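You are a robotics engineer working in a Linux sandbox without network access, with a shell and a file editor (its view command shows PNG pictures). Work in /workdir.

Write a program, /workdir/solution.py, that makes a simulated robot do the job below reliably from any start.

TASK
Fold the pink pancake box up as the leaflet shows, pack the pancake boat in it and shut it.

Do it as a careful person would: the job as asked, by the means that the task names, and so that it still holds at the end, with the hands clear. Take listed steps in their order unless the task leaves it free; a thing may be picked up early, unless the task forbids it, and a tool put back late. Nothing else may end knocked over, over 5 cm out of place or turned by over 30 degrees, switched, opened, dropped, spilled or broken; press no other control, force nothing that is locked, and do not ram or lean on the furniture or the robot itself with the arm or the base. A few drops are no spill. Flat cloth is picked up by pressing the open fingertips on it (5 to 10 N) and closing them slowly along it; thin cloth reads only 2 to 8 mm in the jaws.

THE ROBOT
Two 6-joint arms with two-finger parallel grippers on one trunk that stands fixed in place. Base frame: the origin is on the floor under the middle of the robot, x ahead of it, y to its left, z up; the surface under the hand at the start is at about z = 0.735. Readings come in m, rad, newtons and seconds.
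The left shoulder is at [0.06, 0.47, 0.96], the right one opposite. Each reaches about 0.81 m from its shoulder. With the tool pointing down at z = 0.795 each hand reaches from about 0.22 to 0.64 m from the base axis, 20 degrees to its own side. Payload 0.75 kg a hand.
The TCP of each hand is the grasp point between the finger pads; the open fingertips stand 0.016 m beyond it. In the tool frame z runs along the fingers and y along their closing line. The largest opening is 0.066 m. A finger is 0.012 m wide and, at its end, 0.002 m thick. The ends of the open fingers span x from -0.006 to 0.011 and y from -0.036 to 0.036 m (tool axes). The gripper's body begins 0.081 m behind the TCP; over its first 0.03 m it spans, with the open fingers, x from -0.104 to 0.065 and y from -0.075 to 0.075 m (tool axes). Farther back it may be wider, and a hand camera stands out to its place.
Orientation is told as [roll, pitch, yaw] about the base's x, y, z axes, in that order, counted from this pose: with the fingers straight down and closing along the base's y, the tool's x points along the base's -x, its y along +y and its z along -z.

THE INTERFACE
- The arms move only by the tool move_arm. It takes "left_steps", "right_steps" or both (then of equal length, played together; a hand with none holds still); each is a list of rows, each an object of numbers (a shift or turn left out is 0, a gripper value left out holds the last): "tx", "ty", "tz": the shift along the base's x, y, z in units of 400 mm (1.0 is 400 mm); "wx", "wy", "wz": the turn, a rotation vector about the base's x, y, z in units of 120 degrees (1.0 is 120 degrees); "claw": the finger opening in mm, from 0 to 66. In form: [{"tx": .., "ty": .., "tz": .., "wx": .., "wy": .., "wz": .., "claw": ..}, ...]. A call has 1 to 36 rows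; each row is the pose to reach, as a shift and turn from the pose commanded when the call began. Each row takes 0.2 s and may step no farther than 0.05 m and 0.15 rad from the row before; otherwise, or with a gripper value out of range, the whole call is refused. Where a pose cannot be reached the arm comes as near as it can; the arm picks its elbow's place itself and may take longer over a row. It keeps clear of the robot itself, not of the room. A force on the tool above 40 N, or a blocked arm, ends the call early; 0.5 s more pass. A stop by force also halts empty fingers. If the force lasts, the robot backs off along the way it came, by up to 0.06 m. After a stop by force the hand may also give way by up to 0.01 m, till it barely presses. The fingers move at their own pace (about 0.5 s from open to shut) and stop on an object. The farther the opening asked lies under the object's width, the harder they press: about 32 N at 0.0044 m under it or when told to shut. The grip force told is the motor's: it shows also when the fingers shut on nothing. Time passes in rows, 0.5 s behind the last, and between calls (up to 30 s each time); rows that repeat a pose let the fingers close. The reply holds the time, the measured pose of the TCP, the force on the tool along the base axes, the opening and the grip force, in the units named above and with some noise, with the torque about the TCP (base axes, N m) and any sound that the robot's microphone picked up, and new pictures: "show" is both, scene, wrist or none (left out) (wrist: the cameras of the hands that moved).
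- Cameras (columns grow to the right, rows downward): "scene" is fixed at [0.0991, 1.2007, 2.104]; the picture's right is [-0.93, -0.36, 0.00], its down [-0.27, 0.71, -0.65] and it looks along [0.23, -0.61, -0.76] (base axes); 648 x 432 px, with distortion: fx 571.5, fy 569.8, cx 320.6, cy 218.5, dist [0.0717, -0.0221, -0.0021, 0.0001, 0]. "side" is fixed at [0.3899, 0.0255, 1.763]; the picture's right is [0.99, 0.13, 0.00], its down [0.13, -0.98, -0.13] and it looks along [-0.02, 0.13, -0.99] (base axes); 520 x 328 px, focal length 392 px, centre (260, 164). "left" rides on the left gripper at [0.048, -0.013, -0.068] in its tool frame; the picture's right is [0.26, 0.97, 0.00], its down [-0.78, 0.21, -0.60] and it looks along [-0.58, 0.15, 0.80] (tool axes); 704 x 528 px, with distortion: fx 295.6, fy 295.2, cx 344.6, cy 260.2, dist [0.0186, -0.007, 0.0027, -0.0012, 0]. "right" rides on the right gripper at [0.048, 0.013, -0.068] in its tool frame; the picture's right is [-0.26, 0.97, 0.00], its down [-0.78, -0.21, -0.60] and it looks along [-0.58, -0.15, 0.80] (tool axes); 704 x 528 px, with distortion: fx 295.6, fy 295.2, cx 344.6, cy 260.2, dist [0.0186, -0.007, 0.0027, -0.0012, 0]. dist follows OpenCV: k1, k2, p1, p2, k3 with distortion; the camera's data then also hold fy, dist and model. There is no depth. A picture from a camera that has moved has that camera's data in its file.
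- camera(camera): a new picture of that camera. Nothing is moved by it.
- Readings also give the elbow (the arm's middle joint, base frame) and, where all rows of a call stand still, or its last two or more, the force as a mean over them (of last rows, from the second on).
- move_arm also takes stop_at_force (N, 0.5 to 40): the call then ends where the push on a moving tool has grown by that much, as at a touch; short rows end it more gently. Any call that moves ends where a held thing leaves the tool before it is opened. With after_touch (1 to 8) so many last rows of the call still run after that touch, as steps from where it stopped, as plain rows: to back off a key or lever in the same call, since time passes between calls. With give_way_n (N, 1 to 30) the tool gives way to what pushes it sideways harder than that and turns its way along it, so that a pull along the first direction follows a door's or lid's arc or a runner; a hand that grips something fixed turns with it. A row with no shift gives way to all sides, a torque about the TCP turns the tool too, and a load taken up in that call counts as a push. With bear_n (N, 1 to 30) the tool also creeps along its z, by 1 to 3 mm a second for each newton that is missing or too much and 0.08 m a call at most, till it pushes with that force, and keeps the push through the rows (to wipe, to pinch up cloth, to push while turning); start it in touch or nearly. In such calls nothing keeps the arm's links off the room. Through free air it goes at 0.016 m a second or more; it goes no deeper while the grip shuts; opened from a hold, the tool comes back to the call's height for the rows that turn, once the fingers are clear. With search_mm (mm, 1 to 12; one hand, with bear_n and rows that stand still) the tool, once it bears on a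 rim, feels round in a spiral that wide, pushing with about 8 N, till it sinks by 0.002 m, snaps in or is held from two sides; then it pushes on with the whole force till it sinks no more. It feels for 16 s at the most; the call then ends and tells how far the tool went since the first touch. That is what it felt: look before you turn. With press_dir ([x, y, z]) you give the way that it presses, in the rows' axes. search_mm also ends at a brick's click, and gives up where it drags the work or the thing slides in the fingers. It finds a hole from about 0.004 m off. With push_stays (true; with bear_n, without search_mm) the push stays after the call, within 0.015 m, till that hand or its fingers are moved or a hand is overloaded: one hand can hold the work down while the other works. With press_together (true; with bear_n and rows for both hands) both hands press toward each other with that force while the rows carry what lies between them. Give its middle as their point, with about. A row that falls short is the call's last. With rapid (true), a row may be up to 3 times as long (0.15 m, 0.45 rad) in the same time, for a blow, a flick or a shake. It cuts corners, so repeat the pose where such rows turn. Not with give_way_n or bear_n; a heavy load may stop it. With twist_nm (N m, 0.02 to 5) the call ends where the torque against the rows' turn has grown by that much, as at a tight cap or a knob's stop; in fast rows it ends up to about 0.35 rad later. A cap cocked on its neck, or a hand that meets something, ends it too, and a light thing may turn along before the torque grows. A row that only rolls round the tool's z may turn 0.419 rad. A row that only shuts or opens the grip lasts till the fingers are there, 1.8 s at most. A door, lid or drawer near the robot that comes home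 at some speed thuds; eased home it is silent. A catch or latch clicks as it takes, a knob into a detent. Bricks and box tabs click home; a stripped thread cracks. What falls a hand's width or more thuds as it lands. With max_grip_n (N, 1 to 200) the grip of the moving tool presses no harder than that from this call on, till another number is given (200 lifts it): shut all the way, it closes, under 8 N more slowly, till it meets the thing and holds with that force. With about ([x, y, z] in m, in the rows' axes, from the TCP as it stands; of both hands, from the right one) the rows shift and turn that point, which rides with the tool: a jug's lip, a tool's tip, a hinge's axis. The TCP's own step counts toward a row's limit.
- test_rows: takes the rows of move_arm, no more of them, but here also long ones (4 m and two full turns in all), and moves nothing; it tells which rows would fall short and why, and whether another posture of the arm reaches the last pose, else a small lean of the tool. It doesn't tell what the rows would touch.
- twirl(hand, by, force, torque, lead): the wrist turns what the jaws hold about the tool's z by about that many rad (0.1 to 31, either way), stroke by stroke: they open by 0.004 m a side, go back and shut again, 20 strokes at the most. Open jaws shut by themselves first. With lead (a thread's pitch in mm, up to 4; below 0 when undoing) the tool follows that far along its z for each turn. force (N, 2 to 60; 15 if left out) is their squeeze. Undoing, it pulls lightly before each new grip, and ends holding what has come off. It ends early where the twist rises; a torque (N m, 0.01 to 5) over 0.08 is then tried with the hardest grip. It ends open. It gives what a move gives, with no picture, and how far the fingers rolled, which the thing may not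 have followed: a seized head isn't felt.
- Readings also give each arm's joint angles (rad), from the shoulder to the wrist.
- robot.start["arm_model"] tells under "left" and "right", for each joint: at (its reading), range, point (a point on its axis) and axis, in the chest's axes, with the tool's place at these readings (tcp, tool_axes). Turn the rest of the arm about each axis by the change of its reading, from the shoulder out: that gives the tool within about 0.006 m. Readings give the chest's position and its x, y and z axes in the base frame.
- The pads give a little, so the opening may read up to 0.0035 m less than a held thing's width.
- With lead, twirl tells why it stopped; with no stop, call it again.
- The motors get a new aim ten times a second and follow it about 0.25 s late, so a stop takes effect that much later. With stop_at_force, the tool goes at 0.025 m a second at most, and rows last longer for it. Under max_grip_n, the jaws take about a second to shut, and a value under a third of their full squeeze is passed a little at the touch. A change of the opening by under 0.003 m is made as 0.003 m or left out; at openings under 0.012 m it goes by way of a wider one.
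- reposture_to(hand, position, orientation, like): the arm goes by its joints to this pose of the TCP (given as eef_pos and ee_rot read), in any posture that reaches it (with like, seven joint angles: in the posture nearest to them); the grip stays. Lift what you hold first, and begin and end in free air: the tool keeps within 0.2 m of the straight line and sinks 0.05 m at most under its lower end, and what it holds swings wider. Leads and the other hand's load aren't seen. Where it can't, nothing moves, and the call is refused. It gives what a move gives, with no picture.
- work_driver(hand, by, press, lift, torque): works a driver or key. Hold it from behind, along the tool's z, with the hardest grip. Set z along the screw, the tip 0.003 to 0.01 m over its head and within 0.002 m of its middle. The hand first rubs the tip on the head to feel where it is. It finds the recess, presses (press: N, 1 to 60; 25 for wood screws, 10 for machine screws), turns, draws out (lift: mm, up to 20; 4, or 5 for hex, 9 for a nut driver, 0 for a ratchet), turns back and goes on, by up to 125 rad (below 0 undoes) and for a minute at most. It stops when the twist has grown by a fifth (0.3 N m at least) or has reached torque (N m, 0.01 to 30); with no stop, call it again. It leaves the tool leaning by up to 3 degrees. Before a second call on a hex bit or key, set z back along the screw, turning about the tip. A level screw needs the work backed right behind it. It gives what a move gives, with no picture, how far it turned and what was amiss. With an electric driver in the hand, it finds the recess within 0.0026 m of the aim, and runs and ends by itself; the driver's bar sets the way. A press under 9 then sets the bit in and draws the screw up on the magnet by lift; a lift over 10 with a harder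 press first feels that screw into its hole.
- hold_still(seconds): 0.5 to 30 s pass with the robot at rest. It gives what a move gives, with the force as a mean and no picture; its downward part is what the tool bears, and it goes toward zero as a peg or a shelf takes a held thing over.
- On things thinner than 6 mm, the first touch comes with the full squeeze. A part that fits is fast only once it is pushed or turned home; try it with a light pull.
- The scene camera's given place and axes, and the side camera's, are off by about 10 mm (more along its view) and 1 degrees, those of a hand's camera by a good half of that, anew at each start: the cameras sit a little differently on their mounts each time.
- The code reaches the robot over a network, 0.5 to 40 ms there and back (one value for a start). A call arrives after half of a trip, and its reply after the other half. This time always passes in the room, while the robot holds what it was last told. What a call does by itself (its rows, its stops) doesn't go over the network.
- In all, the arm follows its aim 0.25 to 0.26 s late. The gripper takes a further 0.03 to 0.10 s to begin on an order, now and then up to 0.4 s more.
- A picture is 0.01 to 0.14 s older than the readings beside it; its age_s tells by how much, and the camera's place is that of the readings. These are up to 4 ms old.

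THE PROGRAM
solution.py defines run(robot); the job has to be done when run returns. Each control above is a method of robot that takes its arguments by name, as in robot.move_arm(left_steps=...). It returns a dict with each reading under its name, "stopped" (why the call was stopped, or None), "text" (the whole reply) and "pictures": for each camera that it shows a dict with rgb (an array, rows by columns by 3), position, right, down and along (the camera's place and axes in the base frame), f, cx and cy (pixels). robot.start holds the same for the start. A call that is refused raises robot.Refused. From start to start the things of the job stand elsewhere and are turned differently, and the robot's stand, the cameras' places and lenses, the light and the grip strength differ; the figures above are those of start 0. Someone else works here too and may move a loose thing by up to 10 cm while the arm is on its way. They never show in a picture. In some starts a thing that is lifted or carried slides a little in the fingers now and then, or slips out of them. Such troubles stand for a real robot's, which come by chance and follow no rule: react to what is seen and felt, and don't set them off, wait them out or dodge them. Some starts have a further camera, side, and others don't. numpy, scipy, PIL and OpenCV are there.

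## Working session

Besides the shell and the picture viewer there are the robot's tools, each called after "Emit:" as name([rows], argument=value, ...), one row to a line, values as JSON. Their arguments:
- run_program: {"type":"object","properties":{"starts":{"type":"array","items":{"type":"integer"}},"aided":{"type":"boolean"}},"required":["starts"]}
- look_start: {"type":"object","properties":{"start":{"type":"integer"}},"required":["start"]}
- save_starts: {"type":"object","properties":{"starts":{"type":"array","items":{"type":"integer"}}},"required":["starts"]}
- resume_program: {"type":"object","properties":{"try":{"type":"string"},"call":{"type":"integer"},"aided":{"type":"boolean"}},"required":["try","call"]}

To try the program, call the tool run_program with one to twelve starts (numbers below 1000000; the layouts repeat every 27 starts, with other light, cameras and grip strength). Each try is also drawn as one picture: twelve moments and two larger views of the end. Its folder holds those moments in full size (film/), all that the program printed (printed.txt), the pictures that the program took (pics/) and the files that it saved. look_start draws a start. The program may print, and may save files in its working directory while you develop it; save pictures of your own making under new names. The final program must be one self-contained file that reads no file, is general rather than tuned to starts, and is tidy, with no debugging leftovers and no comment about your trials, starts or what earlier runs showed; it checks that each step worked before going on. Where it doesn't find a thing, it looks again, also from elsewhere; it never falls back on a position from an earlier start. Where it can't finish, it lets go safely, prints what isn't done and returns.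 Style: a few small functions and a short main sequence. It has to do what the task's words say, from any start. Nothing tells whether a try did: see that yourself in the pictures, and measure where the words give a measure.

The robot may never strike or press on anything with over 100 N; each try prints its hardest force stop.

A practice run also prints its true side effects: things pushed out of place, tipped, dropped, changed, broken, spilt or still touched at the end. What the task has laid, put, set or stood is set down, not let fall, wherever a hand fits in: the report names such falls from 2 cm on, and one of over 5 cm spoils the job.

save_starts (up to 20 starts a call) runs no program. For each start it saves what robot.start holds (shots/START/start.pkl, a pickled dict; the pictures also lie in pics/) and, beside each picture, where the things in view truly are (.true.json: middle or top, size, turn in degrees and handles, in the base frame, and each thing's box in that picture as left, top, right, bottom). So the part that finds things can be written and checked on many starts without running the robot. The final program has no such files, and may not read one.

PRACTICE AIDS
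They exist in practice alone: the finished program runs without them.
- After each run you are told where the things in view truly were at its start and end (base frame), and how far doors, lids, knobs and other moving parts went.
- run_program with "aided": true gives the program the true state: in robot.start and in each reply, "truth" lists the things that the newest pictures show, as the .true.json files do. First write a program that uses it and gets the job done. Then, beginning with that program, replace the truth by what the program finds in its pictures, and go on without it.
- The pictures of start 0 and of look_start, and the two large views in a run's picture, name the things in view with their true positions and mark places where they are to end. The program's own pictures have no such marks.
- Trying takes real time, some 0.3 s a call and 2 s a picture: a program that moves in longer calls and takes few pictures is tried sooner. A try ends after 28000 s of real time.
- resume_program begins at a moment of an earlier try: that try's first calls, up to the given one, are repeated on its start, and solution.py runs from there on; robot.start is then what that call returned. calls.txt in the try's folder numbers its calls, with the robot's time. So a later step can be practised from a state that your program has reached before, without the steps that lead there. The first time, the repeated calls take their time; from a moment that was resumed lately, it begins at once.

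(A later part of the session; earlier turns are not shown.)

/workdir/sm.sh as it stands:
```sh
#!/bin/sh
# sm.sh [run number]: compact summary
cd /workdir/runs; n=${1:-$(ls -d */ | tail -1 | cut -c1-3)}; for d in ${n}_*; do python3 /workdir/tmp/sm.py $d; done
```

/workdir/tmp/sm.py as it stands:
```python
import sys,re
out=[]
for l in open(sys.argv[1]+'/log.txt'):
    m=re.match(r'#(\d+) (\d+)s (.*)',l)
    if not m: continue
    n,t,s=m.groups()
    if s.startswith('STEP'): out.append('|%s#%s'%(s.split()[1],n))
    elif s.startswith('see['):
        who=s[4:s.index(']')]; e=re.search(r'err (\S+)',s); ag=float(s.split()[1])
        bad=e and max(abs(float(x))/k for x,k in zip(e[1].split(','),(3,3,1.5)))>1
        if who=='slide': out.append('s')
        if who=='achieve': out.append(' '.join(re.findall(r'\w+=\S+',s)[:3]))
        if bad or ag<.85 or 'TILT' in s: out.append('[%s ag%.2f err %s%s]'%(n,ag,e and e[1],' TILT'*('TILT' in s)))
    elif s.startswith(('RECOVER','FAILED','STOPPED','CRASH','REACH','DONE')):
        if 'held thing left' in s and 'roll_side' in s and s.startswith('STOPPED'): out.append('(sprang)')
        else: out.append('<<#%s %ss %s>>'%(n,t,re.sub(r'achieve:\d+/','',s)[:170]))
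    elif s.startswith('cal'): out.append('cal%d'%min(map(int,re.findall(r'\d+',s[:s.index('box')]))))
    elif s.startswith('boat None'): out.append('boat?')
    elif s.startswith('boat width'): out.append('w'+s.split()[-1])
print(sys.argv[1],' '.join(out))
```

Emit:
run_program(starts=[27,46,29,53,31,28,30,33], aided=true)

```text
start 27: the program ran to its end; ended at 1096 s after 477 calls; force stops 0; side effects: none; picture: runs/064_start27/film.png
truly, at the start (base frame, m): pink pancake box middle [0.329, 0.236, 0.736], turned -98.0 degrees; pancake boat middle [0.503, -0.078, 0.753], turned -80.0 degrees; pink pancake box inside top [0.333, 0.235, 0.738], turned -98.0 degrees; pink pancake box left wall top middle [0.352, 0.394, 0.736], turned to 0.0 degrees (shut 90.0, open 0.0); pink pancake box left outer wall middle [0.347, 0.362, 0.736], turned to -0.0 degrees (shut 90.0, open 0.0); pink pancake box left inner wall middle [0.356, 0.426, 0.736], turned to 0.0 degrees (shut 90.0, open 0.0); pink pancake box left back ear middle [0.432, 0.344, 0.736], turned to 0.0 degrees (shut 90.0, open 0.0); pink pancake box left front ear middle [0.26, 0.368, 0.736], turned to -0.0 degrees (shut 90.0, open 0.0); pink pancake box left lid wing middle [0.518, 0.319, 0.736], turned to 0.0 degrees (shut 90.0, open 0.0); pink pancake box back wall middle [0.417, 0.224, 0.736], turned to -0.0 degrees (shut 90.0, open 0.0); pink pancake box right inner wall middle [0.302, 0.046, 0.736], turned to 0.0 degrees (shut 90.0, open 0.0); pink pancake box right wall top middle [0.307, 0.078, 0.736], turned to 0.0 degrees (shut 90.0, open 0.0); pink pancake box front wall middle [0.242, 0.248, 0.736], turned to 0.0 degrees (shut 90.0, open 0.0); pink pancake box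 right outer wall middle [0.311, 0.11, 0.736], turned to -0.0 degrees (shut 90.0, open 0.0); pink pancake box lid middle [0.502, 0.211, 0.736], turned to -0.0 degrees (shut 90.0, open 0.0); pink pancake box right front ear middle [0.227, 0.128, 0.736], turned to -0.0 degrees (shut 90.0, open 0.0)
truly, at the end (base frame, m): pink pancake box middle [0.336, 0.026, 0.736], turned -70.0 degrees; pancake boat middle [0.349, 0.03, 0.756], turned -72.0 degrees; pink pancake box inside top [0.34, 0.027, 0.738], turned -70.0 degrees; pink pancake box left lid wing middle [0.369, 0.153, 0.851], turned to 1.4 degrees (shut 90.0, open 0.0); pink pancake box tuck flap middle [0.427, 0.059, 0.929], turned to -0.0 degrees (shut 90.0, open 0.0); pink pancake box left wall top middle [0.304, 0.115, 0.795], turned to 88.6 degrees (shut 90.0, open 0.0); pink pancake box right wall top middle [0.369, -0.064, 0.795], turned to 88.1 degrees (shut 90.0, open 0.0); pink pancake box right lid wing middle [0.444, -0.051, 0.851], turned to -1.2 degrees (shut 90.0, open 0.0); pink pancake box lid middle [0.406, 0.051, 0.85], turned to -17.0 degrees (shut 90.0, open 0.0); pink pancake box left back ear middle [0.334, 0.126, 0.764], turned to 89.9 degrees (shut 90.0, open 0.0); pink pancake box right front ear middle [0.338, -0.075, 0.764], turned to 89.5 degrees (shut 90.0, open 0.0); pink pancake box left outer wall middle [0.303, 0.118, 0.766], turned to 89.5 degrees (shut 90.0, open 0.0); pink pancake box left inner wall middle [0.305, 0.111, 0.766], turned to 90.7 degrees (shut 90.0, open 0.0); pink pancake box right outer wall middle [0.37, -0.067, 0.766], turned to 89.5 degrees (shut 90.0, open 0.0); pink pancake box right inner wall middle [0.368, -0.06, 0.766], turned to 91.2 degrees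 (shut 90.0, open 0.0); pink pancake box left front ear middle [0.273, 0.103, 0.764], turned to 89.9 degrees (shut 90.0, open 0.0)
truly, parts that move: pink pancake box left wall top turns from 90 (shut) to 0 (open) degrees: 0 at the start, 0 to 99 on the way, 88.6 at the end; pink pancake box left outer wall turns from 90 (shut) to 0 (open) degrees: -0 at the start, -0 to 90.7 on the way, 89.5 at the end; pink pancake box left inner wall turns from 90 (shut) to 0 (open) degrees: 0 at the start, 0 to 109.8 on the way, 90.7 at the end; pink pancake box left back ear turns from 90 (shut) to 0 (open) degrees: 0 at the start, 0 to 172 on the way, 89.9 at the end; pink pancake box left front ear turns from 90 (shut) to 0 (open) degrees: -0 at the start, -77.5 to 170 on the way, 89.9 at the end; pink pancake box left lid wing turns from 90 (shut) to 0 (open) degrees: 0 at the start, 0 to 1.4 on the way, 1.4 at the end; pink pancake box back wall turns from 90 (shut) to 0 (open) degrees: -0 at the start, -0 to 90.9 on the way, 90.9 at the end; pink pancake box right inner wall turns from 90 (shut) to 0 (open) degrees: 0 at the start, 0 to 102.1 on the way, 91.2 at the end
Letting go: the left tabs did not click
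Letting go: the left tabs did not click
Letting go: the right hand finds no way to [ 0.477 -0.091  0.159]
Letting go: the right hand finds no way to [ 0.464 -0.056  0.164]
Letting go: the right hand finds no way to [ 0.463 -0.055  0.164]
Letting go: tuck wings failed three times

start 46: the program ran to its end; ended at 1035 s after 404 calls; force stops 0; side effects: none; picture: runs/064_start46/film.png
truly, at the start (base frame, m): pink pancake box middle [0.375, 0.23, 0.736], turned -99.0 degrees; pancake boat middle [0.5, -0.112, 0.753], turned 26.0 degrees; pink pancake box inside top [0.379, 0.229, 0.738], turned -99.0 degrees; beater jar middle [0.535, -0.595, 0.791], turned -90.0 degrees; wooden crank knob middle [0.51, -0.49, 0.753], turned -90.0 degrees; beater whisk middle [0.635, -0.479, 0.819], turned -90.0 degrees; pink pancake box left front ear middle [0.309, 0.363, 0.736], turned to -0.0 degrees (shut 90.0, open 0.0); pink pancake box left wall top middle [0.4, 0.388, 0.736], turned to 0.0 degrees (shut 90.0, open 0.0); pink pancake box left outer wall middle [0.395, 0.356, 0.736], turned to -0.0 degrees (shut 90.0, open 0.0); pink pancake box left inner wall middle [0.405, 0.419, 0.736], turned to 0.0 degrees (shut 90.0, open 0.0); whisk rack middle [0.635, -0.445, 0.8], turned -90.0 degrees; pink pancake box left back ear middle [0.48, 0.336, 0.736], turned to 0.0 degrees (shut 90.0, open 0.0); jar seal middle [0.673, -0.6, 0.741], turned -90.0 degrees; beater whisk middle [0.635, -0.411, 0.819], turned -90.0 degrees; pink pancake box front wall middle [0.289, 0.243, 0.736], turned to 0.0 degrees (shut 90.0, open 0.0); pink pancake box back wall middle [0.463, 0.216, 0.736], turned to -0.0 degrees (shut 90.0, open 0.0)
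truly, at the end (base frame, m): pink pancake box middle [0.36, 0.026, 0.736], turned -94.0 degrees; pancake boat middle [0.374, 0.025, 0.756], turned 86.0 degrees; pink pancake box inside top [0.364, 0.026, 0.738], turned -94.0 degrees; pink pancake box left wall top middle [0.367, 0.121, 0.795], turned to 89.6 degrees (shut 90.0, open 0.0); pink pancake box right wall top middle [0.354, -0.069, 0.795], turned to 89.4 degrees (shut 90.0, open 0.0); pink pancake box left front ear middle [0.333, 0.123, 0.765], turned to 89.5 degrees (shut 90.0, open 0.0); pink pancake box left lid wing middle [0.366, 0.113, 0.771], turned to 88.9 degrees (shut 90.0, open 0.0); pink pancake box left outer wall middle [0.367, 0.124, 0.766], turned to 89.5 degrees (shut 90.0, open 0.0); pink pancake box right lid wing middle [0.354, -0.062, 0.771], turned to 87.7 degrees (shut 90.0, open 0.0); pink pancake box right outer wall middle [0.354, -0.072, 0.766], turned to 89.6 degrees (shut 90.0, open 0.0); pink pancake box left inner wall middle [0.366, 0.117, 0.766], turned to 89.7 degrees (shut 90.0, open 0.0); pink pancake box right inner wall middle [0.354, -0.066, 0.766], turned to 91.0 degrees (shut 90.0, open 0.0); pink pancake box right front ear middle [0.321, -0.067, 0.765], turned to 89.5 degrees (shut 90.0, open 0.0); pink pancake box right back ear middle [0.386, -0.071, 0.764], turned to 89.5 degrees (shut 90.0, open 0.0); pink pancake box left back ear middle [0.399, 0.119, 0.764], turned to 89.5 degrees (shut 90.0, open 0.0); pink pancake box lid middle [0.361, 0.026, 0.792], turned to 90.9 degrees (shut 90.0, open 0.0)
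truly, parts that move: pink pancake box left front ear turns from 90 (shut) to 0 (open) degrees: -0 at the start, -75.6 to 171 on the way, 89.5 at the end; pink pancake box left wall top turns from 90 (shut) to 0 (open) degrees: 0 at the start, 0 to 99 on the way, 89.6 at the end; pink pancake box left outer wall turns from 90 (shut) to 0 (open) degrees: -0 at the start, -0 to 90.8 on the way, 89.5 at the end; pink pancake box left inner wall turns from 90 (shut) to 0 (open) degrees: 0 at the start, 0 to 108.9 on the way, 89.7 at the end; pink pancake box left back ear turns from 90 (shut) to 0 (open) degrees: 0 at the start, 0 to 172 on the way, 89.5 at the end; pink pancake box front wall turns from 90 (shut) to 0 (open) degrees: 0 at the start, 0 to 160.2 on the way, 89.2 at the end; pink pancake box back wall turns from 90 (shut) to 0 (open) degrees: -0 at the start, -0 to 91.3 on the way, 91.3 at the end; pink pancake box right inner wall turns from 90 (shut) to 0 (open) degrees: 0 at the start, 0 to 109.5 on the way, 91 at the end

start 29: the program ran to its end; ended at 1170 s after 476 calls; force stops 1, the hardest at 40 N; side effects: none; picture: runs/064_start29/film.png
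truly, at the start (base frame, m): pink pancake box middle [0.41, 0.187, 0.736], turned -61.0 degrees; pancake boat middle [0.555, -0.137, 0.753], turned 1.0 degrees; pink pancake box inside top [0.414, 0.189, 0.738], turned -61.0 degrees; pink pancake box left back ear middle [0.427, 0.335, 0.736], turned to 0.0 degrees (shut 90.0, open 0.0); pink pancake box left lid wing middle [0.511, 0.367, 0.736], turned to 0.0 degrees (shut 90.0, open 0.0); pink pancake box left outer wall middle [0.348, 0.298, 0.736], turned to -0.0 degrees (shut 90.0, open 0.0); pink pancake box back wall middle [0.487, 0.23, 0.736], turned to -0.0 degrees (shut 90.0, open 0.0); pink pancake box left wall top middle [0.332, 0.326, 0.736], turned to 0.0 degrees (shut 90.0, open 0.0); pink pancake box left inner wall middle [0.317, 0.354, 0.736], turned to 0.0 degrees (shut 90.0, open 0.0); pink pancake box lid middle [0.563, 0.272, 0.736], turned to -0.0 degrees (shut 90.0, open 0.0); beater jar middle [0.585, -0.545, 0.791], turned -90.0 degrees; pink pancake box tuck flap middle [0.635, 0.312, 0.736], turned to -0.0 degrees (shut 90.0, open 0.0); pink pancake box left front ear middle [0.276, 0.25, 0.736], turned to -0.0 degrees (shut 90.0, open 0.0); pink pancake box front wall middle [0.334, 0.144, 0.736], turned to 0.0 degrees (shut 90.0, open 0.0); pink pancake box right lid wing middle [0.617, 0.178, 0.736], turned to 0.0 degrees (shut 90.0, open 0.0); pink pancake box right back ear middle [0.545, 0.123, 0.736], turned to 0.0 degrees (shut 90.0, open 0.0)
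truly, at the end (base frame, m): pink pancake box middle [0.367, 0.019, 0.736], turned -92.0 degrees; pancake boat middle [0.38, 0.018, 0.756], turned 88.0 degrees; pink pancake box inside top [0.371, 0.019, 0.738], turned -92.0 degrees; pink pancake box left wall top middle [0.37, 0.114, 0.795], turned to 88.4 degrees (shut 90.0, open 0.0); pink pancake box right wall top middle [0.365, -0.076, 0.794], turned to 91.2 degrees (shut 90.0, open 0.0); pink pancake box left lid wing middle [0.37, 0.106, 0.771], turned to 88.9 degrees (shut 90.0, open 0.0); pink pancake box left outer wall middle [0.37, 0.117, 0.766], turned to 89.5 degrees (shut 90.0, open 0.0); pink pancake box left front ear middle [0.337, 0.115, 0.765], turned to 89.5 degrees (shut 90.0, open 0.0); pink pancake box right lid wing middle [0.365, -0.069, 0.771], turned to 87.8 degrees (shut 90.0, open 0.0); pink pancake box right outer wall middle [0.365, -0.08, 0.766], turned to 89.6 degrees (shut 90.0, open 0.0); pink pancake box left inner wall middle [0.37, 0.11, 0.766], turned to 90.9 degrees (shut 90.0, open 0.0); pink pancake box right front ear middle [0.331, -0.075, 0.765], turned to 90.0 degrees (shut 90.0, open 0.0); pink pancake box right inner wall middle [0.365, -0.073, 0.766], turned to 89.2 degrees (shut 90.0, open 0.0); pink pancake box right back ear middle [0.397, -0.077, 0.764], turned to 90.0 degrees (shut 90.0, open 0.0); pink pancake box left back ear middle [0.402, 0.113, 0.764], turned to 89.5 degrees (shut 90.0, open 0.0); pink pancake box lid middle [0.368, 0.019, 0.792], turned to 90.9 degrees (shut 90.0, open 0.0)
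truly, parts that move: pink pancake box left back ear turns from 90 (shut) to 0 (open) degrees: 0 at the start, 0 to 172 on the way, 89.5 at the end; pink pancake box left lid wing turns from 90 (shut) to 0 (open) degrees: 0 at the start, -0.3 to 90.4 on the way, 88.9 at the end; pink pancake box left outer wall turns from 90 (shut) to 0 (open) degrees: -0 at the start, -0.2 to 90.7 on the way, 89.5 at the end; pink pancake box back wall turns from 90 (shut) to 0 (open) degrees: -0 at the start, -0 to 91.3 on the way, 91.3 at the end; pink pancake box left wall top turns from 90 (shut) to 0 (open) degrees: 0 at the start, 0 to 98.6 on the way, 88.4 at the end; pink pancake box left inner wall turns from 90 (shut) to 0 (open) degrees: 0 at the start, 0 to 109.2 on the way, 90.9 at the end; pink pancake box lid turns from 90 (shut) to 0 (open) degrees: -0 at the start, -37.8 to 91 on the way, 90.9 at the end; pink pancake box tuck flap turns from 90 (shut) to 0 (open) degrees: -0 at the start, -0.6 to 152.9 on the way, 89 at the end
Letting go: left hand out of reach, approached as far as the arm can
Letting go: stopped in row 2 (right hand): the force on the tool passed its limit at 40 N (the readings are from after the stop); the commanded pose is now the measured one

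start 53: the program ran to its end; ended at 461 s after 209 calls; force stops 0; side effects: none; picture: runs/064_start53/film.png
truly, at the start (base frame, m): pink pancake box middle [0.351, 0.182, 0.736], turned -106.0 degrees; pancake boat middle [0.513, -0.067, 0.753], turned 5.0 degrees; pink pancake box inside top [0.355, 0.181, 0.738], turned -106.0 degrees; pink pancake box right inner wall middle [0.297, -0.002, 0.736], turned to 0.0 degrees (shut 90.0, open 0.0); pink pancake box right wall top middle [0.306, 0.028, 0.736], turned to 0.0 degrees (shut 90.0, open 0.0); pink pancake box left outer wall middle [0.387, 0.304, 0.736], turned to -0.0 degrees (shut 90.0, open 0.0); pink pancake box left front ear middle [0.302, 0.322, 0.736], turned to -0.0 degrees (shut 90.0, open 0.0); pink pancake box right outer wall middle [0.315, 0.059, 0.736], turned to -0.0 degrees (shut 90.0, open 0.0); pink pancake box left wall top middle [0.396, 0.335, 0.736], turned to 0.0 degrees (shut 90.0, open 0.0); pink pancake box left inner wall middle [0.405, 0.366, 0.736], turned to 0.0 degrees (shut 90.0, open 0.0); pink pancake box right front ear middle [0.234, 0.09, 0.736], turned to -0.0 degrees (shut 90.0, open 0.0); pink pancake box right back ear middle [0.4, 0.041, 0.736], turned to 0.0 degrees (shut 90.0, open 0.0); pink pancake box front wall middle [0.267, 0.207, 0.736], turned to 0.0 degrees (shut 90.0, open 0.0); pink pancake box left back ear middle [0.468, 0.273, 0.736], turned to 0.0 degrees (shut 90.0, open 0.0); pink pancake box back wall middle [0.436, 0.157, 0.736], turned to -0.0 degrees (shut 90.0, open 0.0); pink pancake box right lid wing middle [0.489, 0.028, 0.736], turned to 0.0 degrees (shut 90.0, open 0.0)
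truly, at the end (base frame, m): pink pancake box middle [0.297, -0.002, 0.737], turned -81.0 degrees; pancake boat middle [0.49, -0.262, 0.753], turned 90.0 degrees; pink pancake box inside top [0.301, -0.001, 0.738], turned -81.0 degrees; pink pancake box left back ear middle [0.348, 0.103, 0.774], turned to 88.8 degrees (shut 90.0, open 0.0); pink pancake box left lid wing middle [0.433, 0.13, 0.801], turned to 0.0 degrees (shut 90.0, open 0.0); pink pancake box right wall top middle [0.322, -0.16, 0.737], turned to 0.1 degrees (shut 90.0, open 0.0); pink pancake box left wall top middle [0.271, 0.156, 0.737], turned to 0.1 degrees (shut 90.0, open 0.0); pink pancake box left inner wall middle [0.266, 0.187, 0.737], turned to -0.0 degrees (shut 90.0, open 0.0); pink pancake box right back ear middle [0.378, -0.079, 0.773], turned to 102.7 degrees (shut 90.0, open 0.0); pink pancake box right inner wall middle [0.327, -0.191, 0.737], turned to -0.0 degrees (shut 90.0, open 0.0); pink pancake box right outer wall middle [0.317, -0.128, 0.736], turned to -0.0 degrees (shut 90.0, open 0.0); pink pancake box left outer wall middle [0.276, 0.124, 0.736], turned to -0.0 degrees (shut 90.0, open 0.0); pink pancake box right front ear middle [0.23, -0.135, 0.737], turned to 0.0 degrees (shut 90.0, open 0.0); pink pancake box right lid wing middle [0.468, -0.084, 0.801], turned to -1.4 degrees (shut 90.0, open 0.0); pink pancake box left front ear middle [0.192, 0.104, 0.737], turned to 0.0 degrees (shut 90.0, open 0.0); pink pancake box lid middle [0.45, 0.023, 0.801], turned to -0.0 degrees (shut 90.0, open 0.0)
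truly, parts that move: pink pancake box right inner wall turns from 90 (shut) to 0 (open) degrees: 0 at the start, 0 to 0 on the way, -0 at the end; pink pancake box right wall top turns from 90 (shut) to 0 (open) degrees: 0 at the start, 0 to 0.1 on the way, 0.1 at the end; pink pancake box left outer wall turns from 90 (shut) to 0 (open) degrees: -0 at the start, -0 to -0 on the way, -0 at the end; pink pancake box left front ear turns from 90 (shut) to 0 (open) degrees: -0 at the start, -0 to -0 on the way, 0 at the end; pink pancake box right outer wall turns from 90 (shut) to 0 (open) degrees: -0 at the start, -0 to -0 on the way, -0 at the end; pink pancake box left wall top turns from 90 (shut) to 0 (open) degrees: 0 at the start, 0 to 0.1 on the way, 0.1 at the end; pink pancake box left inner wall turns from 90 (shut) to 0 (open) degrees: 0 at the start, 0 to 0 on the way, -0 at the end; pink pancake box right front ear turns from 90 (shut) to 0 (open) degrees: -0 at the start, -0 to -0 on the way, 0 at the end
Letting go: the right hand finds no way to [ 0.4   -0.215  0.26 ]
Letting go: left hand out of reach, approached as far as the arm can
Letting go: left hand out of reach, approached as far as the arm can
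Letting go: left hand out of reach, approached as far as the arm can
Letting go: bend back failed three times

start 31: the program ran to its end; ended at 197 s after 114 calls; force stops 0; side effects: none; picture: runs/064_start31/film.png
truly, at the start (base frame, m): pink pancake box middle [0.341, 0.18, 0.736], turned -69.0 degrees; pancake boat middle [0.49, -0.142, 0.753], turned -173.0 degrees; pink pancake box inside top [0.345, 0.182, 0.738], turned -69.0 degrees; pink pancake box left lid wing middle [0.468, 0.343, 0.736], turned to 0.0 degrees (shut 90.0, open 0.0); pink pancake box left back ear middle [0.38, 0.324, 0.736], turned to 0.0 degrees (shut 90.0, open 0.0); pink pancake box right inner wall middle [0.408, 0.001, 0.736], turned to 0.0 degrees (shut 90.0, open 0.0); pink pancake box right wall top middle [0.397, 0.031, 0.736], turned to 0.0 degrees (shut 90.0, open 0.0); pink pancake box right front ear middle [0.303, 0.036, 0.736], turned to -0.0 degrees (shut 90.0, open 0.0); pink pancake box right outer wall middle [0.386, 0.061, 0.736], turned to -0.0 degrees (shut 90.0, open 0.0); pink pancake box lid middle [0.505, 0.241, 0.736], turned to -0.0 degrees (shut 90.0, open 0.0); pink pancake box left wall top middle [0.285, 0.33, 0.736], turned to 0.0 degrees (shut 90.0, open 0.0); pink pancake box left outer wall middle [0.297, 0.3, 0.736], turned to -0.0 degrees (shut 90.0, open 0.0); pink pancake box left inner wall middle [0.274, 0.36, 0.736], turned to 0.0 degrees (shut 90.0, open 0.0); pink pancake box back wall middle [0.424, 0.211, 0.736], turned to -0.0 degrees (shut 90.0, open 0.0); pink pancake box right back ear middle [0.465, 0.097, 0.736], turned to 0.0 degrees (shut 90.0, open 0.0); pink pancake box tuck flap middle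 [0.582, 0.27, 0.736], turned to -0.0 degrees (shut 90.0, open 0.0)
truly, at the end (base frame, m): pink pancake box middle [0.341, 0.18, 0.736], turned -69.0 degrees; pancake boat middle [0.49, -0.142, 0.753], turned -173.0 degrees; pink pancake box inside top [0.345, 0.182, 0.738], turned -69.0 degrees; pink pancake box right inner wall middle [0.408, 0.001, 0.736], turned to 0.0 degrees (shut 90.0, open 0.0); pink pancake box right wall top middle [0.397, 0.031, 0.736], turned to 0.0 degrees (shut 90.0, open 0.0); pink pancake box right outer wall middle [0.386, 0.061, 0.736], turned to -0.0 degrees (shut 90.0, open 0.0); pink pancake box right back ear middle [0.465, 0.097, 0.736], turned to 0.0 degrees (shut 90.0, open 0.0); beater whisk middle [0.585, -0.411, 0.819], turned -90.0 degrees; pink pancake box right front ear middle [0.303, 0.036, 0.736], turned to -0.0 degrees (shut 90.0, open 0.0); pink pancake box left back ear middle [0.38, 0.324, 0.736], turned to 0.0 degrees (shut 90.0, open 0.0); pink pancake box left outer wall middle [0.297, 0.3, 0.736], turned to -0.0 degrees (shut 90.0, open 0.0); pink pancake box left wall top middle [0.285, 0.33, 0.736], turned to 0.0 degrees (shut 90.0, open 0.0); pink pancake box left inner wall middle [0.274, 0.36, 0.736], turned to 0.0 degrees (shut 90.0, open 0.0); pink pancake box back wall middle [0.424, 0.211, 0.736], turned to -0.0 degrees (shut 90.0, open 0.0); pink pancake box left front ear middle [0.218, 0.263, 0.736], turned to -0.0 degrees (shut 90.0, open 0.0); pink pancake box left lid wing middle [0.468, 0.343, 0.736], turned to 0.0 degrees (shut 90.0, open 0.0)
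truly, parts that move: pink pancake box left lid wing turns from 90 (shut) to 0 (open) degrees: 0 at the start, 0 to 0 on the way, 0 at the end; pink pancake box left back ear turns from 90 (shut) to 0 (open) degrees: 0 at the start, 0 to 0 on the way, 0 at the end; pink pancake box right inner wall turns from 90 (shut) to 0 (open) degrees: 0 at the start, 0 to 0 on the way, 0 at the end; pink pancake box right wall top turns from 90 (shut) to 0 (open) degrees: 0 at the start, 0 to 0 on the way, 0 at the end; pink pancake box right front ear turns from 90 (shut) to 0 (open) degrees: -0 at the start, -0 to -0 on the way, -0 at the end; pink pancake box right outer wall turns from 90 (shut) to 0 (open) degrees: -0 at the start, -0 to -0 on the way, -0 at the end; pink pancake box lid turns from 90 (shut) to 0 (open) degrees: -0 at the start, -0 to -0 on the way, -0 at the end; pink pancake box left wall top turns from 90 (shut) to 0 (open) degrees: 0 at the start, 0 to 0 on the way, 0 at the end
Letting go: the boat is not in the hand
Letting go: the boat is not in the hand
Letting go: the boat is not in the hand
Letting go: the boat is not in the hand
Letting go: the boat is in the blank's way

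start 28: the program ran to its end; ended at 445 s after 205 calls; force stops 0; side effects: none; picture: runs/064_start28/film.png
truly, at the start (base frame, m): pink pancake box middle [0.364, 0.126, 0.736], turned -83.0 degrees; pancake boat middle [0.552, -0.194, 0.753], turned 110.0 degrees; pink pancake box inside top [0.368, 0.126, 0.738], turned -83.0 degrees; pink pancake box left outer wall middle [0.349, 0.252, 0.736], turned to -0.0 degrees (shut 90.0, open 0.0); pink pancake box back wall middle [0.451, 0.136, 0.736], turned to -0.0 degrees (shut 90.0, open 0.0); pink pancake box left back ear middle [0.436, 0.256, 0.736], turned to 0.0 degrees (shut 90.0, open 0.0); pink pancake box left wall top middle [0.345, 0.284, 0.736], turned to 0.0 degrees (shut 90.0, open 0.0); pink pancake box front wall middle [0.277, 0.115, 0.736], turned to 0.0 degrees (shut 90.0, open 0.0); pink pancake box left front ear middle [0.263, 0.236, 0.736], turned to -0.0 degrees (shut 90.0, open 0.0); pink pancake box left inner wall middle [0.341, 0.316, 0.736], turned to 0.0 degrees (shut 90.0, open 0.0); pink pancake box lid middle [0.537, 0.146, 0.736], turned to -0.0 degrees (shut 90.0, open 0.0); pink pancake box left lid wing middle [0.525, 0.254, 0.736], turned to 0.0 degrees (shut 90.0, open 0.0); pink pancake box right outer wall middle [0.379, -0.001, 0.736], turned to -0.0 degrees (shut 90.0, open 0.0); pink pancake box right back ear middle [0.464, 0.016, 0.736], turned to 0.0 degrees (shut 90.0, open 0.0); pink pancake box right front ear middle [0.292, -0.005, 0.736], turned to -0.0 degrees (shut 90.0, open 0.0); pink pancake box right wall top middle [0.382, -0.033, 0.736], turned to 0.0 degrees (shut 90.0, open 0.0)
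truly, at the end (base frame, m): pink pancake box middle [0.284, 0.0, 0.737], turned -81.0 degrees; pancake boat middle [0.485, -0.255, 0.753], turned 90.0 degrees; pink pancake box inside top [0.288, 0.001, 0.738], turned -81.0 degrees; pink pancake box left back ear middle [0.336, 0.106, 0.773], turned to 88.2 degrees (shut 90.0, open 0.0); pink pancake box left lid wing middle [0.422, 0.133, 0.799], turned to 0.0 degrees (shut 90.0, open 0.0); pink pancake box right back ear middle [0.366, -0.077, 0.773], turned to 101.4 degrees (shut 90.0, open 0.0); pink pancake box right wall top middle [0.31, -0.158, 0.737], turned to 0.1 degrees (shut 90.0, open 0.0); pink pancake box right inner wall middle [0.316, -0.189, 0.737], turned to -0.0 degrees (shut 90.0, open 0.0); pink pancake box left wall top middle [0.258, 0.158, 0.737], turned to 0.1 degrees (shut 90.0, open 0.0); pink pancake box right outer wall middle [0.305, -0.126, 0.736], turned to -0.0 degrees (shut 90.0, open 0.0); pink pancake box left inner wall middle [0.253, 0.189, 0.737], turned to -0.0 degrees (shut 90.0, open 0.0); pink pancake box left outer wall middle [0.263, 0.126, 0.736], turned to -0.0 degrees (shut 90.0, open 0.0); pink pancake box right front ear middle [0.218, -0.134, 0.737], turned to -0.0 degrees (shut 90.0, open 0.0); pink pancake box right lid wing middle [0.458, -0.081, 0.799], turned to -1.4 degrees (shut 90.0, open 0.0); pink pancake box left front ear middle [0.179, 0.105, 0.737], turned to 0.0 degrees (shut 90.0, open 0.0); pink pancake box lid middle [0.438, 0.026, 0.798], turned to -0.1 degrees (shut 90.0, open 0.0)
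truly, parts that move: pink pancake box left outer wall turns from 90 (shut) to 0 (open) degrees: -0 at the start, -0 to -0 on the way, -0 at the end; pink pancake box back wall turns from 90 (shut) to 0 (open) degrees: -0 at the start, -0 to 71.9 on the way, 32.5 at the end; pink pancake box left back ear turns from 90 (shut) to 0 (open) degrees: 0 at the start, 0 to 172 on the way, 88.2 at the end; pink pancake box left wall top turns from 90 (shut) to 0 (open) degrees: 0 at the start, 0 to 0.1 on the way, 0.1 at the end; pink pancake box front wall turns from 90 (shut) to 0 (open) degrees: 0 at the start, 0 to 0.1 on the way, 0.1 at the end; pink pancake box left front ear turns from 90 (shut) to 0 (open) degrees: -0 at the start, -0 to -0 on the way, 0 at the end; pink pancake box left inner wall turns from 90 (shut) to 0 (open) degrees: 0 at the start, 0 to 0 on the way, -0 at the end; pink pancake box lid turns from 90 (shut) to 0 (open) degrees: -0 at the start, -6.1 to -0 on the way, -0.1 at the end
Letting go: left hand out of reach, approached as far as the arm can
Letting go: left hand out of reach, approached as far as the arm can
Letting go: left hand out of reach, approached as far as the arm can
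Letting go: bend back failed three times

start 30: the program ran to its end; ended at 444 s after 196 calls; force stops 0; side effects: none; picture: runs/064_start30/film.png
truly, at the start (base frame, m): pink pancake box middle [0.319, 0.164, 0.736], turned -64.0 degrees; pancake boat middle [0.505, -0.126, 0.753], turned 19.0 degrees; pink pancake box inside top [0.323, 0.166, 0.738], turned -64.0 degrees; pink pancake box left back ear middle [0.344, 0.311, 0.736], turned to 0.0 degrees (shut 90.0, open 0.0); pink pancake box left lid wing middle [0.43, 0.339, 0.736], turned to 0.0 degrees (shut 90.0, open 0.0); pink pancake box right front ear middle [0.294, 0.018, 0.736], turned to -0.0 degrees (shut 90.0, open 0.0); pink pancake box left outer wall middle [0.264, 0.279, 0.736], turned to -0.0 degrees (shut 90.0, open 0.0); pink pancake box left wall top middle [0.249, 0.308, 0.736], turned to 0.0 degrees (shut 90.0, open 0.0); pink pancake box left inner wall middle [0.236, 0.337, 0.736], turned to 0.0 degrees (shut 90.0, open 0.0); pink pancake box back wall middle [0.399, 0.203, 0.736], turned to -0.0 degrees (shut 90.0, open 0.0); pink pancake box right inner wall middle [0.403, -0.008, 0.736], turned to 0.0 degrees (shut 90.0, open 0.0); pink pancake box right wall top middle [0.389, 0.021, 0.736], turned to 0.0 degrees (shut 90.0, open 0.0); pink pancake box lid middle [0.476, 0.241, 0.736], turned to -0.0 degrees (shut 90.0, open 0.0); pink pancake box right outer wall middle [0.375, 0.05, 0.736], turned to -0.0 degrees (shut 90.0, open 0.0); pink pancake box left front ear middle [0.188, 0.235, 0.736], turned to -0.0 degrees (shut 90.0, open 0.0); pink pancake box front wall middle [0.24, 0.126, 0.736], turned to 0.0 degrees (shut 90.0, open 0.0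)
truly, at the end (base frame, m): pink pancake box middle [0.283, -0.006, 0.737], turned -78.0 degrees; pancake boat middle [0.479, -0.255, 0.753], turned 90.0 degrees; pink pancake box inside top [0.286, -0.005, 0.738], turned -78.0 degrees; pink pancake box left back ear middle [0.329, 0.102, 0.774], turned to 87.1 degrees (shut 90.0, open 0.0); pink pancake box left lid wing middle [0.413, 0.131, 0.802], turned to 0.1 degrees (shut 90.0, open 0.0); pink pancake box right back ear middle [0.367, -0.08, 0.773], turned to 102.7 degrees (shut 90.0, open 0.0); pink pancake box left wall top middle [0.25, 0.151, 0.737], turned to 0.1 degrees (shut 90.0, open 0.0); pink pancake box left inner wall middle [0.244, 0.182, 0.737], turned to -0.0 degrees (shut 90.0, open 0.0); pink pancake box right wall top middle [0.315, -0.163, 0.737], turned to 0.1 degrees (shut 90.0, open 0.0); pink pancake box right inner wall middle [0.321, -0.194, 0.737], turned to -0.0 degrees (shut 90.0, open 0.0); pink pancake box left outer wall middle [0.257, 0.119, 0.737], turned to -0.0 degrees (shut 90.0, open 0.0); pink pancake box right outer wall middle [0.308, -0.131, 0.737], turned to 0.0 degrees (shut 90.0, open 0.0); pink pancake box right front ear middle [0.222, -0.142, 0.737], turned to 0.0 degrees (shut 90.0, open 0.0); pink pancake box right lid wing middle [0.457, -0.081, 0.802], turned to -1.4 degrees (shut 90.0, open 0.0); pink pancake box left front ear middle [0.173, 0.095, 0.737], turned to 0.1 degrees (shut 90.0, open 0.0); pink pancake box lid middle [0.434, 0.025, 0.802], turned to -0.1 degrees (shut 90.0, open 0.0)
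truly, parts that move: pink pancake box left back ear turns from 90 (shut) to 0 (open) degrees: 0 at the start, 0 to 172 on the way, 87.1 at the end; pink pancake box left lid wing turns from 90 (shut) to 0 (open) degrees: 0 at the start, 0 to 0.1 on the way, 0.1 at the end; pink pancake box right front ear turns from 90 (shut) to 0 (open) degrees: -0 at the start, -0 to -0 on the way, 0 at the end; pink pancake box left outer wall turns from 90 (shut) to 0 (open) degrees: -0 at the start, -0 to 0.2 on the way, -0 at the end; pink pancake box left wall top turns from 90 (shut) to 0 (open) degrees: 0 at the start, 0 to 0.1 on the way, 0.1 at the end; pink pancake box left inner wall turns from 90 (shut) to 0 (open) degrees: 0 at the start, 0 to 0 on the way, -0 at the end; pink pancake box back wall turns from 90 (shut) to 0 (open) degrees: -0 at the start, -0 to 75.6 on the way, 34.4 at the end; pink pancake box right inner wall turns from 90 (shut) to 0 (open) degrees: 0 at the start, 0 to 0 on the way, -0 at the end
Letting go: left hand out of reach, approached as far as the arm can
Letting go: left hand out of reach, approached as far as the arm can
Letting go: left hand out of reach, approached as far as the arm can
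Letting go: bend back failed three times

start 33: the program ran to its end; ended at 447 s after 206 calls; force stops 0; side effects: none; picture: runs/064_start33/film.png
truly, at the start (base frame, m): pink pancake box middle [0.312, 0.163, 0.736], turned -116.0 degrees; pancake boat middle [0.488, -0.161, 0.753], turned 76.0 degrees; pink pancake box inside top [0.316, 0.162, 0.738], turned -116.0 degrees; pink pancake box right back ear middle [0.337, 0.017, 0.736], turned to 0.0 degrees (shut 90.0, open 0.0); pink pancake box right lid wing middle [0.423, -0.011, 0.736], turned to 0.0 degrees (shut 90.0, open 0.0); pink pancake box left outer wall middle [0.368, 0.278, 0.736], turned to -0.0 degrees (shut 90.0, open 0.0); pink pancake box right inner wall middle [0.228, -0.009, 0.736], turned to 0.0 degrees (shut 90.0, open 0.0); pink pancake box left wall top middle [0.382, 0.307, 0.736], turned to 0.0 degrees (shut 90.0, open 0.0); pink pancake box left front ear middle [0.288, 0.31, 0.736], turned to -0.0 degrees (shut 90.0, open 0.0); pink pancake box right wall top middle [0.242, 0.02, 0.736], turned to 0.0 degrees (shut 90.0, open 0.0); pink pancake box left back ear middle [0.443, 0.234, 0.736], turned to 0.0 degrees (shut 90.0, open 0.0); pink pancake box front wall middle [0.234, 0.202, 0.736], turned to 0.0 degrees (shut 90.0, open 0.0); pink pancake box left inner wall middle [0.396, 0.336, 0.736], turned to 0.0 degrees (shut 90.0, open 0.0); pink pancake box back wall middle [0.392, 0.125, 0.736], turned to -0.0 degrees (shut 90.0, open 0.0); pink pancake box right outer wall middle [0.257, 0.049, 0.736], turned to -0.0 degrees (shut 90.0, open 0.0); pink pancake box left lid wing middle [0.518, 0.184, 0.736], turned to 0.0 degrees (shut 90.0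, open 0.0)
truly, at the end (base frame, m): pink pancake box middle [0.286, -0.006, 0.737], turned -81.0 degrees; pancake boat middle [0.491, -0.256, 0.753], turned 90.0 degrees; pink pancake box inside top [0.29, -0.005, 0.738], turned -81.0 degrees; pink pancake box left back ear middle [0.338, 0.099, 0.774], turned to 88.2 degrees (shut 90.0, open 0.0); pink pancake box left lid wing middle [0.424, 0.125, 0.802], turned to 0.1 degrees (shut 90.0, open 0.0); pink pancake box right back ear middle [0.366, -0.084, 0.773], turned to 102.7 degrees (shut 90.0, open 0.0); pink pancake box right wall top middle [0.31, -0.164, 0.737], turned to 0.1 degrees (shut 90.0, open 0.0); pink pancake box right inner wall middle [0.315, -0.195, 0.737], turned to -0.0 degrees (shut 90.0, open 0.0); pink pancake box left wall top middle [0.262, 0.152, 0.737], turned to 0.1 degrees (shut 90.0, open 0.0); pink pancake box right outer wall middle [0.306, -0.132, 0.736], turned to -0.0 degrees (shut 90.0, open 0.0); pink pancake box left inner wall middle [0.258, 0.184, 0.737], turned to -0.0 degrees (shut 90.0, open 0.0); pink pancake box left outer wall middle [0.267, 0.12, 0.736], turned to -0.0 degrees (shut 90.0, open 0.0); pink pancake box right front ear middle [0.219, -0.138, 0.737], turned to 0.1 degrees (shut 90.0, open 0.0); pink pancake box right lid wing middle [0.456, -0.09, 0.802], turned to -1.4 degrees (shut 90.0, open 0.0); pink pancake box left front ear middle [0.183, 0.101, 0.737], turned to 0.1 degrees (shut 90.0, open 0.0); pink pancake box lid middle [0.439, 0.017, 0.802], turned to -0.0 degrees (shut 90.0, open 0.0)
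truly, parts that move: pink pancake box right back ear turns from 90 (shut) to 0 (open) degrees: 0 at the start, 0 to 172 on the way, 102.7 at the end; pink pancake box right lid wing turns from 90 (shut) to 0 (open) degrees: 0 at the start, -1.5 to 0.1 on the way, -1.4 at the end; pink pancake box left outer wall turns from 90 (shut) to 0 (open) degrees: -0 at the start, -0 to 0.1 on the way, -0 at the end; pink pancake box right inner wall turns from 90 (shut) to 0 (open) degrees: 0 at the start, 0 to 0 on the way, -0 at the end; pink pancake box left wall top turns from 90 (shut) to 0 (open) degrees: 0 at the start, 0 to 0.1 on the way, 0.1 at the end; pink pancake box left front ear turns from 90 (shut) to 0 (open) degrees: -0 at the start, -0 to 0.1 on the way, 0.1 at the end; pink pancake box right wall top turns from 90 (shut) to 0 (open) degrees: 0 at the start, 0 to 0.1 on the way, 0.1 at the end; pink pancake box left back ear turns from 90 (shut) to 0 (open) degrees: 0 at the start, 0 to 172 on the way, 88.2 at the end
Letting go: left hand out of reach, approached as far as the arm can
Letting go: left hand out of reach, approached as far as the arm can
Letting go: left hand out of reach, approached as far as the arm can
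Letting go: bend back failed three times
```

```bash
cd /workdir && ./sm.sh
```

```text
064_start27 cal57 w47.5 w44.3 s s s cal84 |1#92 RbE=103(103) |2#116 LbE=103(103) |3#139 b=32(33) LbE=94(90) |4#157 s |5#162 f=94(95) LfE=-46(-44) RfE=-46(-44) |6#187 RfE=99(100) |7#208 [216 ag0.95 err 4.4,1.4,1.4] LfE=108(100) |8#229 [238 ag0.99 err -0.4,1.0,-0.1 TILT] RbE=90(90) RW=90(90) RR=90(89) |9#284 [292 ag0.97 err -3.4,1.1,-1.6] <<#323 792s RECOVER the left tabs did not click>> LfE=108(89) LW=51(51) LR=61(54) <<#365 885s RECOVER the left tabs did not click>> LfE=109(90) LW=52(52) LR=61(52) (sprang) LW=92(90) LR=90(89) LI=90(91) |10#413 w48.6 w47.3  |11#436 <<#440 1039s RECOVER the right hand finds no way to [0.477 -0.091 0.159]>> lid=-16(-17) LG=1(1) RG=-1(-1) <<#451 1055s RECOVER the right hand finds no way to [0.464 -0.056 0.164]>> lid=-15(-17) LG=-1(1) RG=-1(-1) <<#462 1072s RECOVER the right hand finds no way to [0.463 -0.055 0.164]>> lid=-15(-17) LG=-1(1) RG=0(-1) <<#471 1085s FAILED tuck wings failed three times>> <<#471 1085s RECOVER tuck wings failed three times>>
064_start28 cal87 w46.7 w46.7 s s cal100 |1#92 RbE=101(103) |2#114 LbE=100(103) |3#134 <<#143 321s REACH bend_back:838 left hand out of reach, approached as far as the arm can row 30 (row 30: the arm would meet the robot's body; short by 0.005 m and 0.07 rad)>> <<#145 322s RECOVER left hand out of reach, approached as far as the arm can>> <<#150 332s REACH recover:1357/recover:1193 left hand out of reach, approached as far as the arm can row 10 (row 10: the arm would meet the robot's body; short by 0.003 m and 0.0 rad>> b=-0(30) LbE=94(89) [156 ag0.95 err -6.1,0.8,-0.0 TILT] <<#168 369s REACH bend_back:838 left hand out of reach, approached as far as the arm can row 30 (row 30: the arm would meet the robot's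 body; short by 0.005 m and 0.07 rad)>> <<#170 371s RECOVER left hand out of reach, approached as far as the arm can>> b=31(31) <<#188 415s REACH bend_back:838 left hand out of reach, approached as far as the arm can row 28 (row 28: the arm would meet the robot's body; short by 0.004 m and 0.07 rad)>> <<#190 416s RECOVER left hand out of reach, approached as far as the arm can>> b=33(32) <<#199 434s FAILED bend back failed three times>> <<#199 434s RECOVER bend back failed three times>>
064_start29 cal62 w48.4 w48.4 s s s cal88 |1#97 RbE=101(103) |2#121 LbE=102(103) |3#144 <<#153 349s REACH bend_back:838 left hand out of reach, approached as far as the arm can row 30 (row 30: the arm would meet the robot's body; short by 0.003 m and 0.052 rad)>> <<#155 350s RECOVER left hand out of reach, approached as far as the arm can>> b=-0(29) LbE=96(89) [164 ag0.99 err -6.4,0.3,-0.1 TILT] <<#175 405s STOPPED bend_back:841 stopped in row 2 (right hand): the force on the tool passed its limit at 40 N (the readings are from after the stop); the commanded pose is now the >> <<#177 407s RECOVER stopped in row 2 (right hand): the force on the tool passed its limit at 40 N (the readings are from after the stop); the commanded pose is now the measured one>> b=35(36) b=38(39) |4#205 s s |5#215 f=93(94) LfE=-42(-40) RfE=-42(-40) |6#239 RfE=100(101) |7#262 LfE=99(98) |8#282 RbE=90(90) RW=90(90) RR=90(90) |9#339 (sprang) LW=91(90) LR=90(88) LI=90(91) |10#392 w47.3 w48.8  |11#418 lid=65 LG=86(88) RG=86(88) |12#442 lid=88(91) tuck=90 <<#476 1169s DONE>>
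064_start30 cal55 w48.6 w48.6 s s cal98 |1#89 RbE=102(103) |2#106 LbE=104(103) |3#123 <<#134 318s REACH bend_back:838 left hand out of reach, approached as far as the arm can row 30 (row 30: the arm would meet the robot's body; short by 0.004 m and 0.052 rad)>> <<#136 319s RECOVER left hand out of reach, approached as far as the arm can>> <<#141 329s REACH recover:1357/recover:1193 left hand out of reach, approached as far as the arm can row 11 (row 11: the arm would meet the robot's body; short by 0.004 m and 0.0 rad>> b=-0(31) LbE=92(89) [147 ag0.96 err -7.0,0.5,0.0 TILT] <<#159 368s REACH bend_back:838 left hand out of reach, approached as far as the arm can row 30 (row 30: the arm would meet the robot's body; short by 0.003 m and 0.052 rad)>> <<#161 370s RECOVER left hand out of reach, approached as far as the arm can>> b=32(33) <<#179 414s REACH bend_back:838 left hand out of reach, approached as far as the arm can row 28 (row 28: the arm would meet the robot's body; short by 0.003 m and 0.052 rad)>> <<#181 415s RECOVER left hand out of reach, approached as far as the arm can>> b=34(34) <<#190 433s FAILED bend back failed three times>> <<#190 433s RECOVER bend back failed three times>>
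064_start31 cal3 boat? w0.0 <<#42 69s RECOVER the boat is not in the hand>> boat? w0.0 <<#64 106s RECOVER the boat is not in the hand>> boat? w0.0 <<#82 141s RECOVER the boat is not in the hand>> boat? w0.0 <<#102 177s RECOVER the boat is not in the hand>> <<#108 187s FAILED the boat is in the blank's way>> <<#108 187s RECOVER the boat is in the blank's way>>
064_start33 cal74 w45.8 w45.6 s [60 ag0.96 err 2.3,8.2,-2.6] s cal97 |1#93 RbE=102(103) |2#116 LbE=103(103) |3#138 <<#150 326s REACH bend_back:838 left hand out of reach, approached as far as the arm can row 30 (row 30: the arm would meet the robot's body; short by 0.004 m and 0.052 rad)>> <<#152 328s RECOVER left hand out of reach, approached as far as the arm can>> b=-0(30) LbE=93(89) [161 ag0.95 err -7.1,-1.6,0.5 TILT] <<#170 372s REACH bend_back:838 left hand out of reach, approached as far as the arm can row 30 (row 30: the arm would meet the robot's body; short by 0.004 m and 0.052 rad)>> <<#172 374s RECOVER left hand out of reach, approached as far as the arm can>> b=33(33) <<#189 417s REACH bend_back:838 left hand out of reach, approached as far as the arm can row 30 (row 30: the arm would meet the robot's body; short by 0.004 m and 0.052 rad)>> <<#191 419s RECOVER left hand out of reach, approached as far as the arm can>> b=34(34) <<#200 436s FAILED bend back failed three times>> <<#200 436s RECOVER bend back failed three times>>
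064_start46 cal55 w48.5 w48.5 s s s cal94 |1#92 RbE=101(103) |2#113 LbE=101(103) |3#134 b=34(35) LbE=91(89) |4#151 s s |5#161 f=95(95) LfE=-44(-42) RfE=-44(-42) |6#186 RfE=100(101) |7#206 LfE=101(101) |8#227 [253 ag0.98 err -3.7,-1.6,0.3] (sprang) (sprang) RbE=90(90) RW=89(90) RR=90(88) |9#281 LW=89(90) LR=90(90) LI=90(90) |10#322 w49.5 w49.2  |11#348 lid=61 LG=86(88) RG=86(88) |12#372 lid=88(91) tuck=85 <<#404 1034s DONE>>
064_start53 cal89 boat? <<#33 50s RECOVER the right hand finds no way to [0.4 -0.215 0.26 ]>> w46.9 w46.9 s s cal97 |1#97 RbE=102(103) |2#116 LbE=103(103) |3#139 <<#151 339s REACH bend_back:838 left hand out of reach, approached as far as the arm can row 30 (row 30: the arm would meet the robot's body; short by 0.005 m and 0.052 rad)>> <<#153 340s RECOVER left hand out of reach, approached as far as the arm can>> b=-0(30) LbE=98(89) [162 ag0.95 err -6.7,-0.3,-0.1 TILT] <<#171 385s REACH bend_back:838 left hand out of reach, approached as far as the arm can row 30 (row 30: the arm would meet the robot's body; short by 0.005 m and 0.052 rad)>> <<#173 386s RECOVER left hand out of reach, approached as far as the arm can>> b=-0(33) [182 ag0.94 err -8.6,-0.3,0.1 TILT] <<#192 431s REACH bend_back:838 left hand out of reach, approached as far as the arm can row 29 (row 29: the arm would meet the robot's body; short by 0.003 m and 0.035 rad)>> <<#194 433s RECOVER left hand out of reach, approached as far as the arm can>> b=33(34) <<#203 450s FAILED bend back failed three times>> <<#203 450s RECOVER bend back failed three times>>
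```

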